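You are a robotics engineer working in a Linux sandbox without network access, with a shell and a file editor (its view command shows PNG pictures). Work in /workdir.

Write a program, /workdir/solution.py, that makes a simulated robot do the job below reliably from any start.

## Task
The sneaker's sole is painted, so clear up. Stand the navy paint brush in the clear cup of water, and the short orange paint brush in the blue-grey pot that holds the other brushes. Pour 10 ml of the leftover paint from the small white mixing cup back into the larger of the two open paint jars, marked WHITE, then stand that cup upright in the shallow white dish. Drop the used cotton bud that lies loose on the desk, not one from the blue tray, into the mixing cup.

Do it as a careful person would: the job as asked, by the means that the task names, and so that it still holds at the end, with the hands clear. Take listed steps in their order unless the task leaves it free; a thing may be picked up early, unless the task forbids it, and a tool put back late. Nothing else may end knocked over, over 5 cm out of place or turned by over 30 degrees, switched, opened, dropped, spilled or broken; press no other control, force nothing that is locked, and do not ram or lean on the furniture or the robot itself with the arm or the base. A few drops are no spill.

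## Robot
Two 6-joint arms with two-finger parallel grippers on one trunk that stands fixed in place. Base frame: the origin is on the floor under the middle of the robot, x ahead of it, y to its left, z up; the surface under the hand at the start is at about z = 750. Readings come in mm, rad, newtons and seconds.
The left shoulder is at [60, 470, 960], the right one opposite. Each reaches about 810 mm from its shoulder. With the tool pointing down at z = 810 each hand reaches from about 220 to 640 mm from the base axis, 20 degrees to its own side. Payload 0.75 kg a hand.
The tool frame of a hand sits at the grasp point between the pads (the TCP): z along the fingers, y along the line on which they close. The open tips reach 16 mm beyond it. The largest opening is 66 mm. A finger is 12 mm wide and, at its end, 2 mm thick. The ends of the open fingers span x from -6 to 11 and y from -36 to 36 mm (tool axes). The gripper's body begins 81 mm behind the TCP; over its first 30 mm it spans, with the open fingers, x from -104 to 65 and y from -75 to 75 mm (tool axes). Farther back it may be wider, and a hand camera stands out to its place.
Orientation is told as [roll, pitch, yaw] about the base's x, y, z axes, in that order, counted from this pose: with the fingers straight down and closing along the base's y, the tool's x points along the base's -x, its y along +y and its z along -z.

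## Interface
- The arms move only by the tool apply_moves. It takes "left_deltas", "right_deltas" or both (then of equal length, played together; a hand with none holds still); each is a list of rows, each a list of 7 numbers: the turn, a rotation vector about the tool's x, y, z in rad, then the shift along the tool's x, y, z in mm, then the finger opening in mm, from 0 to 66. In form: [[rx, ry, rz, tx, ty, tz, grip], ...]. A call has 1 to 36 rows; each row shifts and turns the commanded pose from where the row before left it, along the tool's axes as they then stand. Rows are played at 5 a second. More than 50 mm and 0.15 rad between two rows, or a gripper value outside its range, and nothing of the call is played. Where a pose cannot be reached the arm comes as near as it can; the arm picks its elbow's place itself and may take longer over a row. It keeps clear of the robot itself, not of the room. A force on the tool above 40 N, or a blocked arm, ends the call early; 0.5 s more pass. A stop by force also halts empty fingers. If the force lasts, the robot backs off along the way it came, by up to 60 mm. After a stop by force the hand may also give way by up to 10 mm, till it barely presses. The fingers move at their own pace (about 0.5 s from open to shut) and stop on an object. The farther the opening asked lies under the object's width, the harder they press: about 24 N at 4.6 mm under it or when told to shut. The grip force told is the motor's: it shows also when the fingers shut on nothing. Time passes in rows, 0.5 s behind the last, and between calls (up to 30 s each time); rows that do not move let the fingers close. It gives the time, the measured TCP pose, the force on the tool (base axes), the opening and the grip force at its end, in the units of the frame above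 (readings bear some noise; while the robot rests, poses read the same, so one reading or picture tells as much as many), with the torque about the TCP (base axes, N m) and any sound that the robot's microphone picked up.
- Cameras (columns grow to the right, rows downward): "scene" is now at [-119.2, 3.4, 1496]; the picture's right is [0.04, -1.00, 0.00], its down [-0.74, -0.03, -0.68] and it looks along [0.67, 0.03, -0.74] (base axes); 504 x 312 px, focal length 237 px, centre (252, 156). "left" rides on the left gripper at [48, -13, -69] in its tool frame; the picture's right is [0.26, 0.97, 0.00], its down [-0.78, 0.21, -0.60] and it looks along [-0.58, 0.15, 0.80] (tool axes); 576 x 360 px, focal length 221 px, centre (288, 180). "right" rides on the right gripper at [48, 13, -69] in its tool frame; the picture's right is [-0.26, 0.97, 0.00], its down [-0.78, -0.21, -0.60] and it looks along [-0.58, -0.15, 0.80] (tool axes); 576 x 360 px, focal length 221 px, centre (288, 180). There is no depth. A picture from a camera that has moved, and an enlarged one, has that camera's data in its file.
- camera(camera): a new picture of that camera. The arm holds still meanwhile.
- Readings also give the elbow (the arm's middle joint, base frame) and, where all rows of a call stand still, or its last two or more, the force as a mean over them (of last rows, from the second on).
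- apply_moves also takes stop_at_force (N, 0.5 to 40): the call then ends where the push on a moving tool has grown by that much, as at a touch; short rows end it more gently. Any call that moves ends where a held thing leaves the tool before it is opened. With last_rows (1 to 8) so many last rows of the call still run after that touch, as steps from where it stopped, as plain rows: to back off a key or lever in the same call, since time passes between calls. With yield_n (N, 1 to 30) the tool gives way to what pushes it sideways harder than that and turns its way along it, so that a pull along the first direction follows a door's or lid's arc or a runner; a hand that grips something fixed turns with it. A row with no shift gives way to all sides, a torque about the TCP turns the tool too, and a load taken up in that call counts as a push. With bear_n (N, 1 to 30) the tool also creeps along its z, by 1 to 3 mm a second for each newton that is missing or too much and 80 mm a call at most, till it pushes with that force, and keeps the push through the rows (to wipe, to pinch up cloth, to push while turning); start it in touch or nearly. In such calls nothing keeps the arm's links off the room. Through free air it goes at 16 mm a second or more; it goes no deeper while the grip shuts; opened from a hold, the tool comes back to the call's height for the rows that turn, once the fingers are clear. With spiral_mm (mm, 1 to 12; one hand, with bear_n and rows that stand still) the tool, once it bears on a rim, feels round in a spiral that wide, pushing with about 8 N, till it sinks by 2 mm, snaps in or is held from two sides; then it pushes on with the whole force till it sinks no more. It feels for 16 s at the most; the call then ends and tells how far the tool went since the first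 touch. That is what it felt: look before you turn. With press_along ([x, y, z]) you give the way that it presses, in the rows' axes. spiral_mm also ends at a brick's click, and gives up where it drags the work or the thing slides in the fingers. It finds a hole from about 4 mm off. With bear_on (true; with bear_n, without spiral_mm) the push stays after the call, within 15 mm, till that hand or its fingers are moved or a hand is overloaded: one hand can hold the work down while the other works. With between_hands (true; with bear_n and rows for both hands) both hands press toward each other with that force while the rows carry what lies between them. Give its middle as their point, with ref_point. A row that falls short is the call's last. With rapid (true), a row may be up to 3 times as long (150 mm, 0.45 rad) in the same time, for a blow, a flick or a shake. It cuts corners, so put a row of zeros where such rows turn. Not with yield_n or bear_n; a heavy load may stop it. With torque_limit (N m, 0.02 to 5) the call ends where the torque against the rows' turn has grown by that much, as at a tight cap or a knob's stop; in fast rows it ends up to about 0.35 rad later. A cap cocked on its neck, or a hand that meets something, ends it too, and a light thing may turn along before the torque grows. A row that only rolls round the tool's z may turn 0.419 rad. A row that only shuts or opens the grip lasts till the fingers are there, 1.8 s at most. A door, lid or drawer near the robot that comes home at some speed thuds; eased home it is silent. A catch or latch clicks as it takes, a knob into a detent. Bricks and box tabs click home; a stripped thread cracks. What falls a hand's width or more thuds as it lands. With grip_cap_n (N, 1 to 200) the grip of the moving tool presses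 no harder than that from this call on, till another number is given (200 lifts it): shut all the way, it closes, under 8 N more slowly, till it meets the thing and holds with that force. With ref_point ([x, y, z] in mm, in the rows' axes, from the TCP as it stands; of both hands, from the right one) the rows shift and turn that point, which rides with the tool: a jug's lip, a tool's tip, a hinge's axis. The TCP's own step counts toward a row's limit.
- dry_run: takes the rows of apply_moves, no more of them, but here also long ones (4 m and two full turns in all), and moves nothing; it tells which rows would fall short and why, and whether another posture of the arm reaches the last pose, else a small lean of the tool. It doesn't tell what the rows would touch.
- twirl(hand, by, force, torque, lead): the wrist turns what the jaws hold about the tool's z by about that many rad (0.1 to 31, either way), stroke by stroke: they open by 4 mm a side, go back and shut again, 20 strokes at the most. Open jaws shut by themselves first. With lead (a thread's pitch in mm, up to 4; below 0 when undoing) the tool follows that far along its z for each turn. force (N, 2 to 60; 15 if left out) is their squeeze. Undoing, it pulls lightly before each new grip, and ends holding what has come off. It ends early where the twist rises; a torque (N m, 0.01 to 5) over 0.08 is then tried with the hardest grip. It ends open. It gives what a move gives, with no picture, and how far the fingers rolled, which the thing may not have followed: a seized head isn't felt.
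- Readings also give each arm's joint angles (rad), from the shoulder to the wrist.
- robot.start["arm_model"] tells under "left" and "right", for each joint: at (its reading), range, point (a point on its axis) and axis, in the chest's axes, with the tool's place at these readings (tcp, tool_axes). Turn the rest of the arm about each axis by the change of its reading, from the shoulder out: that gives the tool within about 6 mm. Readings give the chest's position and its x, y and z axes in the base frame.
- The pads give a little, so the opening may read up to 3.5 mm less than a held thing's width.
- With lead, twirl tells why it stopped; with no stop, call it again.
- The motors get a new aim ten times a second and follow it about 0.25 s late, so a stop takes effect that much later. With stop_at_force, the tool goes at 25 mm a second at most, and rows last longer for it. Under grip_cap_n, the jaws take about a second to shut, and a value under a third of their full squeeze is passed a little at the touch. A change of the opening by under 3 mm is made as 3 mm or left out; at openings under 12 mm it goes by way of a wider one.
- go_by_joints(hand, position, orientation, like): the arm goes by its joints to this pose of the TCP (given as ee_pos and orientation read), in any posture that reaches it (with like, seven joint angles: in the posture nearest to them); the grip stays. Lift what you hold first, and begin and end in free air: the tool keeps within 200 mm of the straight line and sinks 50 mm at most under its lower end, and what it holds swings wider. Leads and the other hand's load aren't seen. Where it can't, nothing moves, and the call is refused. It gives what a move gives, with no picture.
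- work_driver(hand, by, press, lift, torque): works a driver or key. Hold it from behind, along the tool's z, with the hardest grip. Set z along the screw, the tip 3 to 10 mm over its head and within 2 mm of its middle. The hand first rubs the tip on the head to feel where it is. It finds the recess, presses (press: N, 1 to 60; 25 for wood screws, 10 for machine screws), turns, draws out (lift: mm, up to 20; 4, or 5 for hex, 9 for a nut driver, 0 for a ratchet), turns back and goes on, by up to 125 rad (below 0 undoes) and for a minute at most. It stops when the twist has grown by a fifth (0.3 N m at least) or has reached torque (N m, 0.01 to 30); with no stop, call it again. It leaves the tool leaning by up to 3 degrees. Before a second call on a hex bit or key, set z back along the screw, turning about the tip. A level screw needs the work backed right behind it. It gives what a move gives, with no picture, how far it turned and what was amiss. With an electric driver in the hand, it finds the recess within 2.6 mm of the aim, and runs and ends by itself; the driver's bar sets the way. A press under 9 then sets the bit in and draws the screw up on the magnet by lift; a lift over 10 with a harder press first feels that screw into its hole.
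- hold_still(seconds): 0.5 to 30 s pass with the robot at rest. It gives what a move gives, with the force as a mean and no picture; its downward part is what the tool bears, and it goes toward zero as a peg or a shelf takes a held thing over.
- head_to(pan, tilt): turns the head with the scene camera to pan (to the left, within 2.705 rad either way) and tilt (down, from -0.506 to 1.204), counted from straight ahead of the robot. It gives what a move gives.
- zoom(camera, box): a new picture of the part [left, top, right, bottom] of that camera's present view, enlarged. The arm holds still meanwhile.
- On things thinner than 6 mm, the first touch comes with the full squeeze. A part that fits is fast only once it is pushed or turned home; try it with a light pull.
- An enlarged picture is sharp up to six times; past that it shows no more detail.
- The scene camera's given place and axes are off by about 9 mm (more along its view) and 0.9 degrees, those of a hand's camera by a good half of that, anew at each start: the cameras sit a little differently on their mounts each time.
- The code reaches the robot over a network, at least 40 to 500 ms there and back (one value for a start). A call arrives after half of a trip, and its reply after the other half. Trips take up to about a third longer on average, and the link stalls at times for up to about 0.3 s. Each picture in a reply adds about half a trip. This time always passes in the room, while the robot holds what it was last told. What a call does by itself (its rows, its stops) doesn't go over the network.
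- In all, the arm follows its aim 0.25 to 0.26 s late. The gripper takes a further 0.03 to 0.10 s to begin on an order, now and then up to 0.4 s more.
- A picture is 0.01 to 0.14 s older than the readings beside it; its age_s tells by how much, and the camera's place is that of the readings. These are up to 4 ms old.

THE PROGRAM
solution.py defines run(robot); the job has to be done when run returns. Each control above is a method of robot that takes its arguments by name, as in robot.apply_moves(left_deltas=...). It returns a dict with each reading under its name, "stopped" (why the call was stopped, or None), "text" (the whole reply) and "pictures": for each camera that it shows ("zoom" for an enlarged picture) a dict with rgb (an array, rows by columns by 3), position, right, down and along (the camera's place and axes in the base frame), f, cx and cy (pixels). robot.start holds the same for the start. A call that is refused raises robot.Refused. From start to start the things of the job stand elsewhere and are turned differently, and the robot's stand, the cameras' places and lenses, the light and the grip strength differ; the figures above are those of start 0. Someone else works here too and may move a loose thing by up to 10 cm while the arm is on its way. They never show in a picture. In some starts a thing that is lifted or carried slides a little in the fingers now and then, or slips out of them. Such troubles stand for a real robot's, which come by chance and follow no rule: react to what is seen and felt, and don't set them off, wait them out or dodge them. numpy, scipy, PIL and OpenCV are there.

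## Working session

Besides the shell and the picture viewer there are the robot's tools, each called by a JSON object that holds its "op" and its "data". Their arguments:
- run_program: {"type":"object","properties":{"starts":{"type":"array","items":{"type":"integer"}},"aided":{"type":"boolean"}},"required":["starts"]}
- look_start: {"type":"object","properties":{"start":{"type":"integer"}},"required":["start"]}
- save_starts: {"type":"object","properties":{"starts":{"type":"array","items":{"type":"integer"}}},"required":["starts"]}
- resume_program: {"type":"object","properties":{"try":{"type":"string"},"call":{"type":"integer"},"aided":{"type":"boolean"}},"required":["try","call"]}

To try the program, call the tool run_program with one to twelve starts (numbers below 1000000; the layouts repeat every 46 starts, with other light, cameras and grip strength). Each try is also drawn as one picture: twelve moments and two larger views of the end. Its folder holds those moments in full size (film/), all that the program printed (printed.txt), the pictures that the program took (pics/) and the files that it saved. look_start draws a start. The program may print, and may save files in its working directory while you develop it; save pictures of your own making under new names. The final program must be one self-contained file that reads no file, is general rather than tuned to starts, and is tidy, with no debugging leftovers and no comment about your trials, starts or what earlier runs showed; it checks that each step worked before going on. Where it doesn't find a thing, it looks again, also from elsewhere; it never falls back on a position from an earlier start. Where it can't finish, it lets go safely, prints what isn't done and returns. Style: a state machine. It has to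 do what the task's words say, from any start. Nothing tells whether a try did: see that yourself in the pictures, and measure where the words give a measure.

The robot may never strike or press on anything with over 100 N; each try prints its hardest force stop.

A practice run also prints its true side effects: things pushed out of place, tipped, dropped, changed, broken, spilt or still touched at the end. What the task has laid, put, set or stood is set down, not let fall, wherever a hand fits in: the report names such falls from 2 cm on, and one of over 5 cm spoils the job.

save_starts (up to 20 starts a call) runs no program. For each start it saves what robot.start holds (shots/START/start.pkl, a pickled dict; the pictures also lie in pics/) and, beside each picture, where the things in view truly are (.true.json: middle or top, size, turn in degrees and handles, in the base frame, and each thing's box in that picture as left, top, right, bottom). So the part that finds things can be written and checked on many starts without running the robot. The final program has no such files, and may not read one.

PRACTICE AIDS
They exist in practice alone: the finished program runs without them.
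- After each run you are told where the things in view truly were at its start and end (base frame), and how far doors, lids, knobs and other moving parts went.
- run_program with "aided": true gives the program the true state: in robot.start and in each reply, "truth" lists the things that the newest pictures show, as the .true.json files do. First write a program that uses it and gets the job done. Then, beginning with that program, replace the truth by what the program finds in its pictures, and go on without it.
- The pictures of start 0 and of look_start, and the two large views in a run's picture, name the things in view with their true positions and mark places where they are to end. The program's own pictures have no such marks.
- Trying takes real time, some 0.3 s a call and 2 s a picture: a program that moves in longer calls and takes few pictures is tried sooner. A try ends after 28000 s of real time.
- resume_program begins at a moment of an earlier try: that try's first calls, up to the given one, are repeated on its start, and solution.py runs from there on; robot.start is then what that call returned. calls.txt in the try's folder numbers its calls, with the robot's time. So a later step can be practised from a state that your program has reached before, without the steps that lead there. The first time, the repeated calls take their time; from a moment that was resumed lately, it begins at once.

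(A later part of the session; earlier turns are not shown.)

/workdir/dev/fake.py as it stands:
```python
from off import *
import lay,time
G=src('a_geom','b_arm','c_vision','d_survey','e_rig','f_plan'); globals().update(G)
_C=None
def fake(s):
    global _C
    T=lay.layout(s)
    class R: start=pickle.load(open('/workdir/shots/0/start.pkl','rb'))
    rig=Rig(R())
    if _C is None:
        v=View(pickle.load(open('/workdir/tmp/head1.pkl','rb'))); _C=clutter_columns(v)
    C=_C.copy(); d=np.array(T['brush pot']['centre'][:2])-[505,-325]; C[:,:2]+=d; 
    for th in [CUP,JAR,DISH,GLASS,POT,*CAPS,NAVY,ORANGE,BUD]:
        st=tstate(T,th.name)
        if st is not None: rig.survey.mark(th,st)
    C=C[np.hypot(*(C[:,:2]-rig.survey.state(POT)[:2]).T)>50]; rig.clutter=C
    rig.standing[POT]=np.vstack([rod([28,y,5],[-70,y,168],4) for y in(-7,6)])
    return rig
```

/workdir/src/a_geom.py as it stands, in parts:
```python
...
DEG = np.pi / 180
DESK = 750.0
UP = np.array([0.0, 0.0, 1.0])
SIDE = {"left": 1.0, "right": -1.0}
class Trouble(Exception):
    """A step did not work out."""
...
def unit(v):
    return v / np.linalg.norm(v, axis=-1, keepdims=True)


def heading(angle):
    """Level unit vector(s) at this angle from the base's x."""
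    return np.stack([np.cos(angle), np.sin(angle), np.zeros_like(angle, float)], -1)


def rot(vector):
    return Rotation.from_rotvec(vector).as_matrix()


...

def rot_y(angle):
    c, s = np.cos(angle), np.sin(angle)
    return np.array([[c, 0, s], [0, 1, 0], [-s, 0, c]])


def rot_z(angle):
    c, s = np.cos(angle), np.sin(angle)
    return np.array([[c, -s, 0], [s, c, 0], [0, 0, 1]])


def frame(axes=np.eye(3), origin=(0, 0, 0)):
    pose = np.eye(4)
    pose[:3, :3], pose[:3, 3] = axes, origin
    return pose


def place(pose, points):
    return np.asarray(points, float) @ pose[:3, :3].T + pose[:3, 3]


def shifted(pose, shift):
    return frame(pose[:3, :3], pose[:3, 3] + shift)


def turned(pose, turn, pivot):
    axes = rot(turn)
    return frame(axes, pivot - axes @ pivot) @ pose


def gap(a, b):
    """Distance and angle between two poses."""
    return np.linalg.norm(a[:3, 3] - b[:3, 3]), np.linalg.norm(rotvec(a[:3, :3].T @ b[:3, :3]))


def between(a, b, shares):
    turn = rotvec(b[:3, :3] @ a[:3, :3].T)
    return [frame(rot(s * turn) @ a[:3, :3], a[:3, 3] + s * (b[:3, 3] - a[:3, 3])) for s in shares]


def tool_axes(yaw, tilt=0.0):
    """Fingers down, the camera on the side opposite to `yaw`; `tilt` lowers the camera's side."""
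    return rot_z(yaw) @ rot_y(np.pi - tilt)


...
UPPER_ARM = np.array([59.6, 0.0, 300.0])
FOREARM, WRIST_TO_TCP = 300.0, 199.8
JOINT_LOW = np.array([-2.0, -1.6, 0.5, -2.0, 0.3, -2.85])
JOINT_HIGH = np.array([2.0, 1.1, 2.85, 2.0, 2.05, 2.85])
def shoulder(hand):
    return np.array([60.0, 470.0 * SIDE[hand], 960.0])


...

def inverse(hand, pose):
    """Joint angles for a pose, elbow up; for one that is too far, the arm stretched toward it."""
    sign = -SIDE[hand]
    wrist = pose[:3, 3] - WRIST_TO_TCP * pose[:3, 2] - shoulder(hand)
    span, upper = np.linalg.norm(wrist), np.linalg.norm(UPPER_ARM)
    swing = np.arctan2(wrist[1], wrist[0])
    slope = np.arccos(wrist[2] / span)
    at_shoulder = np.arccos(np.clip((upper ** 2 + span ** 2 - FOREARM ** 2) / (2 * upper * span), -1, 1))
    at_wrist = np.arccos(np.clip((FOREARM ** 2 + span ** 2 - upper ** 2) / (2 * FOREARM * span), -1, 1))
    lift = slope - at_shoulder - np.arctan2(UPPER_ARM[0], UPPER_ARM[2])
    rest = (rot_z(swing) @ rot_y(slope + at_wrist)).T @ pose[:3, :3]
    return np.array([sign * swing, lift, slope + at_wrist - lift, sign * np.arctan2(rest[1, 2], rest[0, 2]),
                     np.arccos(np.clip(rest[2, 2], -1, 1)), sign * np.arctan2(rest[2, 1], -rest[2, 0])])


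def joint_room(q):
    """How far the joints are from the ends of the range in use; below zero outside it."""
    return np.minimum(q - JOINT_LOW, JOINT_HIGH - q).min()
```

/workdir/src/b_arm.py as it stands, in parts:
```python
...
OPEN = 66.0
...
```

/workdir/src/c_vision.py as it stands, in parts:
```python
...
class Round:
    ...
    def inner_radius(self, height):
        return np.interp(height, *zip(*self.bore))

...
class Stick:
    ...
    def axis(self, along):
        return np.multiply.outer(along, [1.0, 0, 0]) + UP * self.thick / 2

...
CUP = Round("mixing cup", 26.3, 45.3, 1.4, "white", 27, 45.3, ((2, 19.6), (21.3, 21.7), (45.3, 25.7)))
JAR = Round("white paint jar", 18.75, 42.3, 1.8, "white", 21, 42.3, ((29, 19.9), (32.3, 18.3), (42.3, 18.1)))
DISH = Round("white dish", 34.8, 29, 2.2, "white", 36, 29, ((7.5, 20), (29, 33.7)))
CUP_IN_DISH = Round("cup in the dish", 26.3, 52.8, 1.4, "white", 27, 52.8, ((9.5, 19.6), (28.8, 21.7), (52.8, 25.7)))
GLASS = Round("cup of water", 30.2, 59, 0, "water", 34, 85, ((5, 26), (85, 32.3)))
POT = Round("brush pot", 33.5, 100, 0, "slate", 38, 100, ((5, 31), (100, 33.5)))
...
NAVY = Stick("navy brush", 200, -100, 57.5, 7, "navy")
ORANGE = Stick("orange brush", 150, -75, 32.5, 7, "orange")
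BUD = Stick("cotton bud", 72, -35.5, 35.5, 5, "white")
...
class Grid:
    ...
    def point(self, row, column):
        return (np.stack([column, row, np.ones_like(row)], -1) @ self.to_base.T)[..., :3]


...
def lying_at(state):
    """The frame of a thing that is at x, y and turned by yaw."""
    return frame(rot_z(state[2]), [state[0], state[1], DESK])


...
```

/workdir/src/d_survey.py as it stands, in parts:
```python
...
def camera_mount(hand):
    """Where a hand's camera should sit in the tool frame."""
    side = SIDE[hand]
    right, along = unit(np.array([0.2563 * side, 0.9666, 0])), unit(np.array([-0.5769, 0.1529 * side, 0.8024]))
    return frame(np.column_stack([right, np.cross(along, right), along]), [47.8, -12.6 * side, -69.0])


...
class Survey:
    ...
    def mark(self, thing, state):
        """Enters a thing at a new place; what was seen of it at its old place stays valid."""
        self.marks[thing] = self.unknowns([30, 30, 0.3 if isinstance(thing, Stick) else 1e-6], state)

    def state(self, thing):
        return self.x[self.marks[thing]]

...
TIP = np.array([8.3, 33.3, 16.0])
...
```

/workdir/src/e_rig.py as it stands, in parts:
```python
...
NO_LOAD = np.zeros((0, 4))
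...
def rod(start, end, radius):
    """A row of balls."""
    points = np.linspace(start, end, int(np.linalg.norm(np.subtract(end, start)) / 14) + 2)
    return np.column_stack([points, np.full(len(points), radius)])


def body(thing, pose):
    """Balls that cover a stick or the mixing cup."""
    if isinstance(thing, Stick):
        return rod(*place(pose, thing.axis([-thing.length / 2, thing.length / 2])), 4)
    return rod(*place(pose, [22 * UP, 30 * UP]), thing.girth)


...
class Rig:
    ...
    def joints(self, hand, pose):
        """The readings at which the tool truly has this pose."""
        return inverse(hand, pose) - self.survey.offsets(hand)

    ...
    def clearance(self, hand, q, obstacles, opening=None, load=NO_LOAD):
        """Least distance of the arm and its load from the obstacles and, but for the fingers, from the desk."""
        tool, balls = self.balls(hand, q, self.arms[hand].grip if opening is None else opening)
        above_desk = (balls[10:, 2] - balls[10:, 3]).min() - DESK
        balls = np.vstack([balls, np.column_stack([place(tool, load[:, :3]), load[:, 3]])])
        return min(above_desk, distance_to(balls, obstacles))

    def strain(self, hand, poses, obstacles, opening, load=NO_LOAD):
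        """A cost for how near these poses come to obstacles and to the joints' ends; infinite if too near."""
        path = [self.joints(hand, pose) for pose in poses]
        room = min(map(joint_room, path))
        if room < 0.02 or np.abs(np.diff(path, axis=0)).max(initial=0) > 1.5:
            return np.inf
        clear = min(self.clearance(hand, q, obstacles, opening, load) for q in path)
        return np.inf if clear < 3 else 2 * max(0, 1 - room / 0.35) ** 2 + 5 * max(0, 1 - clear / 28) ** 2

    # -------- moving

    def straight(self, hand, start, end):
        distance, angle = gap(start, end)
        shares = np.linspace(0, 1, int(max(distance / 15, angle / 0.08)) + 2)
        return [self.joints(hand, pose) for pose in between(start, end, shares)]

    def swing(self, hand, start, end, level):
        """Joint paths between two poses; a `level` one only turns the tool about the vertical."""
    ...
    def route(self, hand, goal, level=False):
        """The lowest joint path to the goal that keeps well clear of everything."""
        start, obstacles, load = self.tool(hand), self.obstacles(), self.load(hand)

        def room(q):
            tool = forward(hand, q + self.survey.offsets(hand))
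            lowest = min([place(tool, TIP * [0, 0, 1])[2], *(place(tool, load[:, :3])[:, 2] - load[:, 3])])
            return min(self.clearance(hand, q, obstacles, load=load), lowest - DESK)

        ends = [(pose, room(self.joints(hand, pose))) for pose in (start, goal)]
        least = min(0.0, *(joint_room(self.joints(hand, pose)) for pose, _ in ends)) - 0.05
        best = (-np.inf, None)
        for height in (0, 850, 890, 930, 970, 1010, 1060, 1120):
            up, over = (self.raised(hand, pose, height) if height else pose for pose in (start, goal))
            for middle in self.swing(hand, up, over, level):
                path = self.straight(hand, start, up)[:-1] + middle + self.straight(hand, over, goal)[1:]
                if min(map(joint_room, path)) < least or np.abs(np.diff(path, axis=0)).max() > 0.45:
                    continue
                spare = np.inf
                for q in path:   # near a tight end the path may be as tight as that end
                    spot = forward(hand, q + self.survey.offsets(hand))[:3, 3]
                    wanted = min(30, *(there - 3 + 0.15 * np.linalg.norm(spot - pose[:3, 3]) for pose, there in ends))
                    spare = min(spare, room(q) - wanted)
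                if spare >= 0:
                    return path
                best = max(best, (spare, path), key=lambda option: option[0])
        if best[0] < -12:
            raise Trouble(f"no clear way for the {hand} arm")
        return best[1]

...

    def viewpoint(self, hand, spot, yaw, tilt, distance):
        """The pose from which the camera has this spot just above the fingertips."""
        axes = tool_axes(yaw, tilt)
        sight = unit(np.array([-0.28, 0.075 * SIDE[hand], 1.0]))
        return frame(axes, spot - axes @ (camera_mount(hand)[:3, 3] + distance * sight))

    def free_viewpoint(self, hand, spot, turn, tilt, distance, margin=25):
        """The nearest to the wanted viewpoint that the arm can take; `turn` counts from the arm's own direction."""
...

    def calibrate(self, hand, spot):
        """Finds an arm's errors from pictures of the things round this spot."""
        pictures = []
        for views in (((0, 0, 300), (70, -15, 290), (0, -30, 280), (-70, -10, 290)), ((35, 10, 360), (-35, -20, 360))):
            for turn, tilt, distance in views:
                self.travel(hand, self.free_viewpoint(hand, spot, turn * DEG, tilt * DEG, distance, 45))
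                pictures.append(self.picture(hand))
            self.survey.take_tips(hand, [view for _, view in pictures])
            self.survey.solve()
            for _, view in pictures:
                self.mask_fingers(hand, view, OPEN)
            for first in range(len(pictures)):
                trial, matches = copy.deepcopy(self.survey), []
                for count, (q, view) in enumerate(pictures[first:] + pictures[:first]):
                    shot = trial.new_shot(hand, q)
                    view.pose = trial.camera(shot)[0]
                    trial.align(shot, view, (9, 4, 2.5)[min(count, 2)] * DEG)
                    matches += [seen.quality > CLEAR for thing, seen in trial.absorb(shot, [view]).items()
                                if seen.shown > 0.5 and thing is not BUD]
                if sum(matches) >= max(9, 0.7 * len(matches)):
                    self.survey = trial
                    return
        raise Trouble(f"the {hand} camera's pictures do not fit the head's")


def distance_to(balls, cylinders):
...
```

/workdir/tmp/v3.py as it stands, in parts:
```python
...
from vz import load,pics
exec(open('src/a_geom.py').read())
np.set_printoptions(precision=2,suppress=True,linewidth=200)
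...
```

```bash
cd /workdir && python - <<'E'
s=open('src/a_geom.py').read()
a=s.index('def rot_y'); b=s.index('def turned')
s=s[:a]+'''def rot_z(angle):
    axes = np.zeros(np.shape(angle) + (3, 3))
    axes[..., 0, 0] = axes[..., 1, 1] = np.cos(angle)
    axes[..., 1, 0], axes[..., 0, 1], axes[..., 2, 2] = np.sin(angle), -np.sin(angle), 1
    return axes


def rot_y(angle):
    axes = np.zeros(np.shape(angle) + (3, 3))
    axes[..., 0, 0] = axes[..., 2, 2] = np.cos(angle)
    axes[..., 0, 2], axes[..., 2, 0], axes[..., 1, 1] = np.sin(angle), -np.sin(angle), 1
    return axes


def frame(axes, origin, own=(0, 0, 0)):
    """The pose(s) with these axes whose point `own` lies at `origin`."""
    origin = origin - (axes @ np.asarray(own, float)[..., None])[..., 0]
    pose = np.zeros(origin.shape[:-1] + (4, 4))
    pose[..., :3, :3], pose[..., :3, 3], pose[..., 3, 3] = axes, origin, 1
    return pose


def place(pose, points):
    return np.asarray(points, float) @ pose[:3, :3].T + pose[:3, 3]


def shifted(pose, shift):
    return frame(pose[..., :3, :3], pose[..., :3, 3] + shift)


def combinations(*values):
    """One flat array for each list of values, which together hold every combination."""
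    return [column.ravel() for column in np.meshgrid(*values, indexing="ij")]


'''+s[b:]
s=s.replace('''    axes = rot(turn)
    return frame(axes, pivot - axes @ pivot) @ pose''','''    return frame(rot(turn), pivot, pivot) @ pose''')
a=s.index('def inverse'); 
s=s[:a]+'''def inverse(hand, pose):
    """Joint angles for the pose(s), elbow up; for one that is too far, the arm stretched toward it."""
    sign = -SIDE[hand]
    wrist = pose[..., :3, 3] - WRIST_TO_TCP * pose[..., :3, 2] - shoulder(hand)
    span, upper = np.linalg.norm(wrist, axis=-1), np.linalg.norm(UPPER_ARM)
    swing = np.arctan2(wrist[..., 1], wrist[..., 0])
    slope = np.arccos(wrist[..., 2] / span)
    at_shoulder = np.arccos(np.clip((upper ** 2 + span ** 2 - FOREARM ** 2) / (2 * upper * span), -1, 1))
    at_wrist = np.arccos(np.clip((FOREARM ** 2 + span ** 2 - upper ** 2) / (2 * FOREARM * span), -1, 1))
    lift = slope - at_shoulder - np.arctan2(UPPER_ARM[0], UPPER_ARM[2])
    rest = rot_y(-slope - at_wrist) @ rot_z(-swing) @ pose[..., :3, :3]
    return np.stack([sign * swing, lift, slope + at_wrist - lift, sign * np.arctan2(rest[..., 1, 2], rest[..., 0, 2]),
                     np.arccos(np.clip(rest[..., 2, 2], -1, 1)), sign * np.arctan2(rest[..., 2, 1], -rest[..., 2, 0])], -1)


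def joint_room(q):
    """How far the joints are from the ends of the range in use; below zero outside it."""
    return np.minimum(q - JOINT_LOW, JOINT_HIGH - q).min(-1)


'''
s=s.replace('''def rot(vector):''','''def bearing(vector):
    return np.arctan2(vector[..., 1], vector[..., 0])


def rot(vector):''')
s=s.replace("swing = np.arctan2(wrist[..., 1], wrist[..., 0])","swing = bearing(wrist)")
open('src/a_geom.py','w').write(s)

s=open('src/e_rig.py').read()
a=s.index('    def strain('); b=s.index('    # -------- moving')
s=s[:a]+'''    def crowding(self, hand, path, obstacles, opening, load=NO_LOAD):
        """A cost for how near the arm comes to the obstacles; infinite if too near."""
        least = np.inf
        for q in path:
            least = min(least, self.clearance(hand, q, obstacles, opening, load))
            if least < 3:
                return np.inf
        return 5 * max(0, 1 - least / 28) ** 2

    def easiest(self, hand, costs, poses, surcharge):
        """Cost and index of the best of some options, each a row of tool poses; (inf, None) if none will do.

        To an option's own cost come one for nearing the joints' ends and `surcharge(index, joints)`.
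        """
        paths = self.joints(hand, poses)
        room = joint_room(paths).min(1)
        costs = costs + 2 * np.clip(1 - room / 0.35, 0, 1) ** 2
        costs[(room < 0.02) | (np.abs(np.diff(paths, axis=1)).max((1, 2), initial=0) > 1.5)] = np.inf
        best, patience = (np.inf, None), 200
        for index in np.argsort(costs):
            if costs[index] >= best[0] or patience == 0:
                break
            total = costs[index] + surcharge(index, paths[index])
            patience -= best[1] is not None
            if total < best[0]:
                best = (total, index)
        return best

'''+s[b:]
a=s.index('    def viewpoint('); b=s.index('    def calibrate(')
s=s[:a]+'''    def viewpoint(self, hand, spot, turn, tilt, distance):
        """A free pose from which the camera has this spot just above the fingertips, as near as can be
        to the one asked for; `turn` counts from the arm's own direction."""
        turns, tilts, extras = combinations(np.arange(-120, 121, 15) * DEG, np.arange(-30, 46, 5) * DEG, range(0, 200, 15))
        sight = unit(np.array([-0.28, 0.075 * SIDE[hand], 1.0]))
        poses = frame(tool_axes(bearing(spot - shoulder(hand)) + turns, tilts), spot,
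                      camera_mount(hand)[:3, 3] + np.outer(distance + extras, sight))
        obstacles, load = self.obstacles(), self.load(hand)
        costs = np.abs(turns - turn) + 2 * np.abs(tilts - tilt) + extras / 60
        index = self.easiest(hand, costs, poses[:, None],
                             lambda _, path: 4 * self.crowding(hand, path, obstacles, OPEN, load))[1]
        if index is None:
            raise Trouble(f"the {hand} arm has no view of {spot.round()}")
        return poses[index]

'''+s[b:]
s=s.replace("self.free_viewpoint(hand, spot, turn * DEG, tilt * DEG, distance, 45)","self.viewpoint(hand, spot, turn * DEG, tilt * DEG, distance)")
s=s.replace("if min(map(joint_room, path)) < least","if joint_room(np.array(path)).min() < least")
open('src/e_rig.py','w').write(s)

s=open('src/c_vision.py').read()
s=s.replace('''    """The frame of a thing that is at x, y and turned by yaw."""
    return frame(rot_z(state[2]), [state[0], state[1], DESK])''','''    """The frame(s) of a thing that is at x, y and turned by yaw."""
    return frame(rot_z(state[..., 2]), state * [1, 1, 0] + DESK * UP)''')
s=s.replace("np.multiply.outer(along, [1.0, 0, 0]) + UP * self.thick / 2","np.multiply.outer(along, AHEAD) + UP * self.thick / 2")
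open('src/c_vision.py','w').write(s)
s=open('src/a_geom.py').read()
s=s.replace("UP = np.array([0.0, 0.0, 1.0])","AHEAD, UP = np.array([1.0, 0.0, 0.0]), np.array([0.0, 0.0, 1.0])")
open('src/a_geom.py','w').write(s)
E
cat > src/f_plan.py <<'E'
# ---------------------------------------------------------------------------- planning

@dataclass(frozen=True)
class Chore:
    """A thing and the vessel that it goes into."""
    words: str
    thing: object
    vessel: Round
    ends: tuple = (1,)     # the end of a stick that may go down: 1 its head, -1 its tail
    grip: float = 0.0      # from that end to where the fingers take it
    hover: float = 0.0     # from that end to the vessel's floor as they let go
    lean: float = 0.0


CHORES = [
    Chore("stand the navy brush in the cup of water", NAVY, GLASS, (1,), 135, 4, 24 * DEG),
    Chore("stand the orange brush in the brush pot", ORANGE, POT, (-1,), 113, 7, 16 * DEG),
    Chore("stand the mixing cup in the dish", CUP, DISH),
    Chore("drop the cotton bud into the mixing cup", BUD, CUP_IN_DISH, (1, -1), 50, 14, 20 * DEG),
]
AJAR = 24.0        # the opening round a stick
APPROACH = 45.0    # the height above a grasp from which the thing gets a last look
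READY = 35 * DEG   # a tilt of the cup at which no paint runs out
COMPASS = np.arange(0, 360, 15) * DEG


@dataclass
class Grasp:
    hand: str
    tool: np.ndarray    # where the fingers close, in the frame of the lying thing
    hold: np.ndarray    # the thing's pose in the tool frame from then on
    end: int


def opening_for(thing):
    return AJAR if isinstance(thing, Stick) else OPEN


def stick_grasps(chore):
    """Costs, tool poses, holds and lower ends of the grasps with the fingertips on the desk.

    The fingers point to the stick's lower end or, turned `about`, away from it.  As they close they
    turn it by `skew`; `bank` tips the hand sideways.
    """
    skews = np.arange(-60, 61, 10) if chore.thing is BUD else np.array([-15, 0, 15])
    end, about, tilt, skew, bank = combinations(
        chore.ends, (0, np.pi), np.r_[-30:41:10, 45] * DEG, skews * DEG, np.arange(-20, 21, 10) * DEG)
    costs = np.abs(np.abs(tilt) / DEG - 20) / 40 + (skew / DEG / 35) ** 2 + (bank / DEG / 10) ** 2 + about / 6
    yaw = (end < 0) * np.pi + about
    spot = np.outer(end * (chore.thing.length / 2 - chore.grip), AHEAD)
    toe = np.outer(1.4 + 6.9 * np.sign(tilt), AHEAD) + TIP[2] * UP
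    tools = frame(rot_z(yaw + skew) @ rot(np.outer(bank, AHEAD)) @ tool_axes(0, tilt), spot, toe)
    return costs, tools, np.linalg.inv(frame(tool_axes(yaw, tilt), spot, toe)), end


def cup_grasps():
    """The same for the cup, taken on both sides just under the rim; in a hold its x is where the fingers point."""
    tilt, yaw = combinations(np.array([20, 28, 36]) * DEG, COMPASS)
    return (np.abs(tilt / DEG - 28) / 12, frame(tool_axes(yaw, tilt), 41 * UP),
            np.linalg.inv(frame(tool_axes(0, tilt), 41 * UP)), np.ones(len(yaw), int))


def leaning(thing, end, foot, azimuth, lean, roll=0.0):
    """The pose(s) of a stick that stands on one end at `foot`, its top toward `azimuth`."""
    return frame(rot_z(azimuth) @ rot_y(lean) @ rot_z(roll) @ rot_y(end * np.pi / 2), foot,
                 thing.axis(end * thing.length / 2))


def tipped(vessel, spot, yaw, tilt, back=0.0):
    """The pose(s) of the cup with its lip just over a vessel, or `back` from it, tilted toward `yaw`."""
    above = np.clip(25 * np.tan(np.clip(85 * DEG - tilt, 0, 1.4)) + 8, 12, 56)
    lip = spot + (vessel.height + above) * UP - (3 + back) * heading(yaw)
    return frame(rot_z(yaw) @ rot_y(tilt), lip, [CUP.radius, 0, CUP.height])


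class Planner:
    """Chooses grasps and the poses in which to deliver a thing; each choice comes with its cost."""

    def __init__(self, rig):
        self.rig = rig

    def grasp(self, hand, chore, whole, pouring):
        """The easiest grasp; for the `whole` chore if so told, else just to pick the thing up."""
        rig, thing, onward = self.rig, chore.thing, {}
        costs, tools, holds, ends = stick_grasps(chore) if isinstance(thing, Stick) else cup_grasps()
        poses, obstacles = lying_at(rig.survey.state(thing)) @ tools, rig.obstacles([thing])

        def surcharge(index, path):
            cost = rig.crowding(hand, path, obstacles, opening_for(thing))
            key = tuple(ends[index] * holds[index, :3, 0].round(2) + 0.0)
            if whole and cost < np.inf and key not in onward:
                if isinstance(thing, Stick):
                    onward[key] = self.insertion(hand, chore, holds[index], ends[index])[0]
                else:
                    onward[key] = self.setting(hand, holds[index])[0] + (pouring and self.pour(hand, holds[index])[0])
            return cost + onward.get(key, 0)

        cost, index = rig.easiest(hand, costs, np.stack([poses, shifted(poses, APPROACH * UP)], 1), surcharge)
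        return cost, None if index is None else Grasp(hand, tools[index], holds[index], ends[index])

    def insertion(self, hand, chore, hold, end):
        """Tool poses with a stick's lower end just over the vessel, and just over its floor."""
        rig, vessel = self.rig, chore.vessel
        (floor, narrow), (rim, wide) = vessel.bore[0], vessel.bore[-1]
        spot, others = rig.survey.spot(vessel), rig.standing.get(vessel, NO_LOAD)
        azimuth, lean, aside = combinations(COMPASS, chore.lean + np.array([-12, -6, 0, 6]) * DEG,
                                            (0, -20, 20) if len(others) else (0,))
        slope = np.tan(lean)[:, None]
        rising = heading(azimuth) * slope + UP
        foot = floor * UP + aside[:, None] * heading(azimuth + np.pi / 2) \
            - heading(azimuth) * (slope * (rim - floor) - wide + narrow) / 2
        shaft = foot + np.linspace(0, 1.5 * (rim - floor), 16)[:, None, None] * rising
        free = (vessel.inner_radius(shaft[:11, :, 2]) - np.linalg.norm(shaft[:11, :, :2], axis=2)).min(0)
        for *middle, radius in others:
            free = np.minimum(free, np.linalg.norm(shaft - middle, axis=2).min(0) - radius)
        costs = np.where(free > 6, np.abs(lean - chore.lean) / (15 * DEG) + 3 * np.clip(1 - free / 14, 0, 1), np.inf)
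        for thing in (POT, CUP, JAR, BUD):   # the long handle is not to hang over later work
            if chore.thing is NAVY and thing in rig.survey.marks:
                apart = np.linalg.norm(rig.survey.spot(thing) - spot - 85 * heading(azimuth), axis=1)
                costs += 6 * np.clip(1 - apart / 200, 0, 1) ** 2
        way, roll = combinations(np.flatnonzero(costs < np.inf), COMPASS)
        low = leaning(chore.thing, end, spot + (foot + chore.hover * rising)[way], azimuth[way], lean[way], roll) \
            @ np.linalg.inv(hold)
        poses = np.stack([shifted(low, (rim + 18 - floor - chore.hover) * rising[way]), low], 1)
        obstacles = rig.obstacles([chore.thing])
        cost, index = rig.easiest(hand, costs[way] + 1.5 * (1 + low[:, 2, 2]), poses,
                                  lambda _, path: rig.crowding(hand, path[::-1], obstacles, AJAR + 8))
        return cost, None if index is None else poses[index]

    def facing(self, hand, hold, vessel, cups):
        """The direction in which the cup takes a row of poses over a vessel most easily."""
        rig = self.rig
        around, others = rig.obstacles([CUP]), rig.obstacles([CUP, vessel])

        def surcharge(_, path):
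            return max(rig.crowding(hand, path, around, 60), rig.crowding(hand, path, others, 60, body(CUP, hold)))

        cost, index = rig.easiest(hand, np.zeros(len(COMPASS)), np.stack(cups, 1) @ np.linalg.inv(hold), surcharge)
        return cost, None if index is None else COMPASS[index]

    def pour(self, hand, hold):
        spot = self.rig.survey.spot(JAR)
        return self.facing(hand, hold, JAR, [tipped(JAR, spot, COMPASS, tilt, back) for tilt, back in
                                             ((0, 40), (READY, 40), (READY, 0), (60 * DEG, 0), (83 * DEG, 0))])

    def setting(self, hand, hold):
        spot = self.rig.survey.spot(DISH)
        return self.facing(hand, hold, DISH, [tipped(DISH, spot, COMPASS, 25 * DEG, 55),
                                              *(frame(rot_z(COMPASS), spot + up * UP) for up in (50, DISH.bore[0][0]))])

    def laying(self, hand, chore, hold, end):
        """Where on the desk to lay a thing down, handy for the arm that is nearer to its vessel."""
        rig, thing = self.rig, chore.thing
        goal = rig.survey.spot(chore.vessel)
        base = min(map(shoulder, SIDE), key=lambda point: np.linalg.norm(point - goal))
        states = np.column_stack(combinations(np.arange(290, 450, 30), np.arange(-350, 351, 35), COMPASS))
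        lying = lying_at(states)
        outward = (lying[:, :3, 3] - base) * [1, 1, 0]
        costs = 3 * (1 - end * (unit(outward) * lying[:, :3, 0]).sum(1)) * isinstance(thing, Stick) \
            + np.abs(np.linalg.norm(outward, axis=1) - 470) / 50
        obstacles, low = rig.obstacles([thing]), lying @ np.linalg.inv(hold)

        def surcharge(index, path):
            room = distance_to(body(thing, lying[index]), obstacles)
            return np.inf if room < 15 else (50 - room) / 8 + rig.crowding(hand, path, obstacles, opening_for(thing))

        cost, index = rig.easiest(hand, costs, np.stack([shifted(low, APPROACH * UP), low], 1), surcharge)
        return cost, None if index is None else states[index]


E
cat > tmp/pl.py <<'E'
from fake import *
for s in eval(sys.argv[1]):
    rig=fake(s); P=Planner(rig); S=rig.survey; o=f'{s:2d}'; t0=time.time()
    for ch in CHORES:
        if ch.thing not in S.marks: continue
        for it in range(2):
            c,g=min((P.grasp(h,ch,True,True) for h in SIDE),key=lambda p:p[0]); c0,g0=min((P.grasp(h,ch,False,True) for h in SIDE),key=lambda p:p[0])
            if g0 is None: o+=' | NONE'; g=None; break
            if c-c0<7: break
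            cl,st=P.laying(g0.hand,ch,g0.hold,g0.end); o+=f' | RELAY({c:.1f}) {g0.hand[0]} {c0:.1f} lay {cl:.1f}'; S.mark(ch.thing,st)
        if g is not None:
            o+=f' | {g.hand[0]} {c:.1f}/{c0:.1f}'
            if isinstance(ch.thing,Stick):
                tool=P.insertion(g.hand,ch,g.hold,g.end)[1][1]; up=-g.end*(tool@g.hold)[:3,0]; az=np.arctan2(up[1],up[0]); o+=f' z{np.arccos(-tool[2,2])/DEG:.0f}'
                if ch.thing is NAVY: rig.standing[GLASS]=rod(-25*heading(az)+5*UP,87*heading(az)+171*UP,5)
        del S.marks[ch.thing]
        if ch.thing is CUP: S.mark(CUP_IN_DISH,S.state(DISH))
    print(o,' %.0fs'%(time.time()-t0),flush=True)
E
(./py tmp/pl.py 'range(0,15)' > tmp/o1.txt 2>&1 & ./py tmp/pl.py 'range(15,30)' > tmp/o2.txt 2>&1; wait); cat tmp/o1.txt tmp/o2.txt
```

```text
 0 | r 1.8/0.2 z52 | RELAY(7.6) l 0.3 lay 0.8 | r 4.5/0.2 z42 | l 4.6/0.0 | l 4.3/2.4 z25  6s
 1 | r 1.8/0.6 z48 | r 3.7/0.1 z42 | l 5.0/0.1 | r 6.0/2.5 z42  3s
 2 | r 2.9/0.0 z77 | r 6.1/0.1 z65 | l 4.7/0.0 | l 3.5/1.6 z30  3s
 3 | r 2.7/0.0 z63 | r 5.5/0.1 z55 | l 5.4/0.0 | l 3.4/1.6 z30  3s
 4 | r 3.3/1.6 z66 | r 4.6/1.0 z34 | l 5.1/0.0 | RELAY(inf) r 10.6 lay 0.9 | l 3.2/0.1 z80  5s
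 5 | r 1.6/0.4 z43 | r 6.5/0.0 z55 | RELAY(9.8) l 0.0 lay 0.1 | RELAY(9.8) l 0.0 lay 0.1 | l 9.8/0.0 | l 2.8/0.1 z40  4s
 6 | r 1.0/0.0 z42 | RELAY(8.4) r 0.0 lay 0.1 | r 5.1/0.0 z42 | l 4.9/0.0  3s
 7 | r 3.2/0.0 z63 | r 7.2/2.1 z73 | l 5.2/0.0 | l 3.2/0.3 z50  4s
 8 | r 2.0/0.5 z52 | RELAY(10.3) r 2.1 lay 0.7 | r 5.0/0.0 z42 | l 4.8/0.0 | l 5.6/3.1 z30  5s
 9 | r 3.3/0.2 z87 | r 4.4/0.4 z53 | RELAY(inf) r 0.0 lay 0.6 | RELAY(inf) l 0.0 lay 0.5 | r 3.1/0.7 z30  4s
10 | r 1.8/0.1 z52 | r 5.8/0.0 z73 | l 5.3/0.0 | r 3.5/0.7 z40  3s
11 | r 2.5/0.0 z62 | r 5.9/0.0 z65 | l 5.7/0.0 | l 3.2/1.5 z25  3s
12 | r 1.6/0.0 z52 | r 5.3/0.4 z42 | l 4.9/0.0 | r 9.8/5.9 z51  3s
13 | r 2.0/0.0 z45 | r 4.6/1.0 z34 | l 5.3/0.0 | r 3.9/1.9 z30  4s
14 | r 5.1/0.5 z87 | r 4.1/0.4 z29 | l 4.7/0.0 | l 4.0/2.2 z30  4s
15 | r 1.6/0.5 z55 | RELAY(7.4) r 0.3 lay 0.5 | r 5.3/0.1 z65 | l 6.2/0.0 | l 4.2/2.4 z30  4s
16 | r 3.1/0.0 z76 | r 4.2/0.2 z45 | l 5.0/0.2 | l 3.3/1.0 z30  5s
17 | r 2.4/1.0 z48 | r 3.4/0.2 z42 | l 4.6/0.0 | l 3.7/2.1 z25  4s
18 | r 1.8/0.7 z52 | RELAY(inf) l 0.4 lay 2.4 | r 4.7/0.2 z55 | RELAY(inf) l 0.0 lay 0.1 | RELAY(inf) l 0.0 lay 0.1  2s
19 | r 2.4/0.5 z58 | r 5.7/0.2 z55 | l 4.6/0.0 | l 6.5/2.3 z50  3s
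20 | r 2.1/0.1 z52 | RELAY(8.0) r 0.6 lay 1.0 | r 5.6/0.0 z65 | l 4.6/0.0 | l 3.4/0.6 z50  4s
21 | r 1.1/0.1 z45 | r 4.7/0.5 z55 | l 6.3/0.0 | l 3.5/1.6 z30  3s
22 | r 2.4/0.0 z77 | r 4.5/0.3 z63 | l 4.7/0.0 | l 4.9/3.1 z30  4s
23 | r 5.0/0.9 z85 | r 5.1/0.2 z55 | l 5.6/0.0 | l 7.2/4.1 z30  3s
24 | r 2.6/1.1 z74 | r 4.6/0.4 z65 | l 6.5/0.0  3s
25 | l 1.1/0.0 z52 | r 5.3/0.1 z55 | l 4.5/0.0  2s
26 | r 1.2/0.0 z48 | RELAY(inf) r 0.7 lay 1.6 | r 3.9/0.2 z37 | RELAY(7.5) l 0.0 lay 0.4 | RELAY(7.4) l 0.0 lay 0.4 | l 7.4/0.0 | l 3.1/0.4 z40  6s
27 | r 1.1/0.0 z50 | RELAY(9.6) l 0.7 lay 2.7 | RELAY(8.7) l 0.1 lay 2.1 | r 8.7/0.1 z65 | l 5.6/0.0 | l 2.4/0.0 z30  6s
28 | r 3.9/0.4 z69 | r 4.0/0.0 z53 | l 4.8/0.1 | l 3.2/1.0 z30  4s
29 | r 1.2/0.2 z53 | r 7.3/0.8 z65 | l 4.8/0.0  2s
```

```bash
cd /workdir && ls && cat mk && cat py && wc -l src/*.py && cat src/a_geom.py src/b_arm.py
```

```text
dev
mk
pics
py
runs
shots
solution.py
src
start0
tmp
#!/bin/bash
cd /workdir; cat src/a_geom.py src/b_arm.py src/c_vision.py src/d_survey.py src/e_rig.py "$@" > solution.py
#!/bin/bash
cd /workdir; PYTHONPATH=$PYTHONPATH:/workdir/dev exec python "$@"
  153 src/a_geom.py
  100 src/b_arm.py
  329 src/c_vision.py
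  207 src/d_survey.py
  311 src/e_rig.py
  170 src/f_plan.py
 1270 total
"""Clears up the painting desk: brushes away, 10 ml of paint back, cup into the dish, bud into the cup.

The arms' readings are some degrees off, so every picture also refines a model of the arms and
cameras (Survey), and every move is planned in that model.  Lengths are in mm, angles in rad.
"""
import copy
import itertools
from dataclasses import dataclass

import cv2
import numpy as np
from scipy.ndimage import gaussian_filter1d, map_coordinates
from scipy.optimize import brentq, minimize
from scipy.spatial.transform import Rotation

DEG = np.pi / 180
DESK = 750.0
AHEAD, UP = np.array([1.0, 0.0, 0.0]), np.array([0.0, 0.0, 1.0])
SIDE = {"left": 1.0, "right": -1.0}


class Trouble(Exception):
    """A step did not work out."""


# ---------------------------------------------------------------------------- geometry

def unit(v):
    return v / np.linalg.norm(v, axis=-1, keepdims=True)


def heading(angle):
    """Level unit vector(s) at this angle from the base's x."""
    return np.stack([np.cos(angle), np.sin(angle), np.zeros_like(angle, float)], -1)


def bearing(vector):
    return np.arctan2(vector[..., 1], vector[..., 0])


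def rot(vector):
    return Rotation.from_rotvec(vector).as_matrix()


def rotvec(matrix):
    return Rotation.from_matrix(matrix).as_rotvec()


def rot_z(angle):
    axes = np.zeros(np.shape(angle) + (3, 3))
    axes[..., 0, 0] = axes[..., 1, 1] = np.cos(angle)
    axes[..., 1, 0], axes[..., 0, 1], axes[..., 2, 2] = np.sin(angle), -np.sin(angle), 1
    return axes


def rot_y(angle):
    axes = np.zeros(np.shape(angle) + (3, 3))
    axes[..., 0, 0] = axes[..., 2, 2] = np.cos(angle)
    axes[..., 0, 2], axes[..., 2, 0], axes[..., 1, 1] = np.sin(angle), -np.sin(angle), 1
    return axes


def frame(axes, origin, own=(0, 0, 0)):
    """The pose(s) with these axes whose point `own` lies at `origin`."""
    origin = origin - (axes @ np.asarray(own, float)[..., None])[..., 0]
    pose = np.zeros(origin.shape[:-1] + (4, 4))
    pose[..., :3, :3], pose[..., :3, 3], pose[..., 3, 3] = axes, origin, 1
    return pose


def place(pose, points):
    return np.asarray(points, float) @ pose[:3, :3].T + pose[:3, 3]


def shifted(pose, shift):
    return frame(pose[..., :3, :3], pose[..., :3, 3] + shift)


def combinations(*values):
    """One flat array for each list of values, which together hold every combination."""
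    return [column.ravel() for column in np.meshgrid(*values, indexing="ij")]


def turned(pose, turn, pivot):
    return frame(rot(turn), pivot, pivot) @ pose


def gap(a, b):
    """Distance and angle between two poses."""
    return np.linalg.norm(a[:3, 3] - b[:3, 3]), np.linalg.norm(rotvec(a[:3, :3].T @ b[:3, :3]))


def between(a, b, shares):
    turn = rotvec(b[:3, :3] @ a[:3, :3].T)
    return [frame(rot(s * turn) @ a[:3, :3], a[:3, 3] + s * (b[:3, 3] - a[:3, 3])) for s in shares]


def tool_axes(yaw, tilt=0.0):
    """Fingers down, the camera on the side opposite to `yaw`; `tilt` lowers the camera's side."""
    return rot_z(yaw) @ rot_y(np.pi - tilt)


# ---------------------------------------------------------------------------- kinematics

UPPER_ARM = np.array([59.6, 0.0, 300.0])
FOREARM, WRIST_TO_TCP = 300.0, 199.8
JOINT_LOW = np.array([-2.0, -1.6, 0.5, -2.0, 0.3, -2.85])
JOINT_HIGH = np.array([2.0, 1.1, 2.85, 2.0, 2.05, 2.85])


def shoulder(hand):
    return np.array([60.0, 470.0 * SIDE[hand], 960.0])


def chain(hand, q):
    """The tool's pose, each joint's axis and a point on that axis."""
    sign = -SIDE[hand]
    base = rot_z(sign * q[0])
    upper = base @ rot_y(q[1])
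    fore = upper @ rot_y(q[2])
    rolled = fore @ rot_z(sign * q[3])
    bent = rolled @ rot_y(q[4])
    elbow = shoulder(hand) + upper @ UPPER_ARM
    wrist = elbow + FOREARM * fore[:, 2]
    axes = np.array([sign * UP, base[:, 1], base[:, 1], sign * fore[:, 2], rolled[:, 1], sign * bent[:, 2]])
    points = np.array([shoulder(hand), shoulder(hand), elbow, wrist, wrist, wrist])
    return frame(bent @ rot_z(sign * q[5]), wrist + WRIST_TO_TCP * bent[:, 2]), axes, points


def forward(hand, q):
    return chain(hand, q)[0]


def inverse(hand, pose):
    """Joint angles for the pose(s), elbow up; for one that is too far, the arm stretched toward it."""
    sign = -SIDE[hand]
    wrist = pose[..., :3, 3] - WRIST_TO_TCP * pose[..., :3, 2] - shoulder(hand)
    span, upper = np.linalg.norm(wrist, axis=-1), np.linalg.norm(UPPER_ARM)
    swing = bearing(wrist)
    slope = np.arccos(wrist[..., 2] / span)
    at_shoulder = np.arccos(np.clip((upper ** 2 + span ** 2 - FOREARM ** 2) / (2 * upper * span), -1, 1))
    at_wrist = np.arccos(np.clip((FOREARM ** 2 + span ** 2 - upper ** 2) / (2 * FOREARM * span), -1, 1))
    lift = slope - at_shoulder - np.arctan2(UPPER_ARM[0], UPPER_ARM[2])
    rest = rot_y(-slope - at_wrist) @ rot_z(-swing) @ pose[..., :3, :3]
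    return np.stack([sign * swing, lift, slope + at_wrist - lift, sign * np.arctan2(rest[..., 1, 2], rest[..., 0, 2]),
                     np.arccos(np.clip(rest[..., 2, 2], -1, 1)), sign * np.arctan2(rest[..., 2, 1], -rest[..., 2, 0])], -1)


def joint_room(q):
    """How far the joints are from the ends of the range in use; below zero outside it."""
    return np.minimum(q - JOINT_LOW, JOINT_HIGH - q).min(-1)


# ---------------------------------------------------------------------------- motion

OPEN = 66.0
FRICTION_LAG = DEG * np.array([[-0.25, -0.65, -0.45, -0.2, -0.2, -0.2],   # reading minus command, rising
                               [0.25, 1.5, 0.5, 0.2, 0.2, 0.2]])          # the same, falling


class Arm:
    """Drives one arm to wanted joint readings, leading each joint by what its friction takes."""

    def __init__(self, robot, hand):
        self.robot, self.hand = robot, hand
        self.grip = OPEN
        self.lag = FRICTION_LAG.copy()
        self.falling = np.zeros(6, int)
        self.take(robot.start)
        self.aim = self.pose

    def take(self, reply):
        hand = self.hand
        axes = Rotation.from_euler("xyz", reply[hand + "_orientation"]).as_matrix() @ rot_y(np.pi)
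        self.pose = frame(axes, reply[hand + "_ee_pos"])
        self.q = inverse(hand, self.pose)
        self.force = np.array(reply[hand + "_contact_force"])
        self.width = reply[hand + "_grip_width"]
        self.clock = reply["clock"]

    def rest(self, seconds=0.5):
        self.take(self.robot.hold_still(seconds=seconds))

    def go_afresh(self, pose):
        """Goes to a pose that is given outright, after which the commanded pose is known exactly."""
        angles = Rotation.from_matrix(pose[:3, :3] @ rot_y(np.pi)).as_euler("xyz")
        self.take(self.robot.go_by_joints(hand=self.hand, position=pose[:3, 3].tolist(), orientation=angles.tolist(),
                                          like=np.insert(inverse(self.hand, pose), 2, 0).tolist()))
        self.aim = pose

    def play(self, aims, **options):
        """Sends the commanded poses as rows."""
        rows, before = [], self.aim
        for aim in aims:
            distance, angle = gap(before, aim)
            count = int(max(distance / 48, angle / 0.145)) + 1
            for pose in between(before, aim, np.arange(1, count + 1) / count):
                step = np.linalg.inv(before) @ pose
                rows.append([*map(float, rotvec(step[:3, :3])), *map(float, step[:3, 3]), float(self.grip)])
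                before = pose
        self.aim = before
        for first in range(0, len(rows), 36):
            reply = self.robot.apply_moves(**{self.hand + "_deltas": rows[first:first + 36]}, **options)
            self.take(reply)
            if reply["stopped"]:
                self.aim = self.pose
                raise Trouble(f"the {self.hand} arm was stopped: {reply['stopped']}")
            if "out of reach" in reply["text"]:
                self.aim = self.pose
                self.go_afresh(self.pose)
                raise Trouble(f"the {self.hand} arm fell short of a pose")

    def follow(self, path, learn=True):
        """Moves through the joint readings in `path`, a row for each."""
        command, expected = inverse(self.hand, self.aim), self.q.copy()
        driven, aims = np.zeros(6, bool), []
        for q in path:
            moves = np.abs(q - expected) > 0.1 * DEG
            self.falling[moves] = (q < expected)[moves]
            expected[moves] = q[moves]
            command[moves] = (q - self.lag[self.falling, range(6)])[moves]
            driven |= moves
            aims.append(forward(self.hand, command))
        self.play(aims)
        if learn:
            usual = FRICTION_LAG[self.falling, range(6)]
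            seen = np.clip(self.q - command, usual - 1.5 * DEG, usual + 1.5 * DEG)
            self.lag[self.falling[driven], np.flatnonzero(driven)] = seen[driven]

    def settle(self, q, within):
        for _ in range(4):
            distance, angle = gap(self.pose, forward(self.hand, q))
            if distance < within and angle < within * 0.4 * DEG:
                return
            self.follow([q])

    def set_grip(self, opening, **options):
        self.grip = opening
        self.play([self.aim] * 3, **options)


def paced(hand, path, step):
    """Resamples a joint path into rows of at most `step` mm that start and end gently."""
    path = np.array(path)
    poses = [forward(hand, q) for q in path]
    lengths = [max(d, 300 * a, 1e-6) for d, a in itertools.starmap(gap, itertools.pairwise(poses))]
    reach = np.r_[0, np.cumsum(lengths)]
    count = int(reach[-1] / step) + (3 if reach[-1] > step / 2 else 1)
    speed = np.minimum(1, np.minimum(np.arange(1, count + 1), np.arange(count, 0, -1)) / 2.5)
    stops = np.cumsum(speed) / speed.sum() * reach[-1]
    return np.stack([np.interp(stops, reach, joint) for joint in path.T], 1)
```

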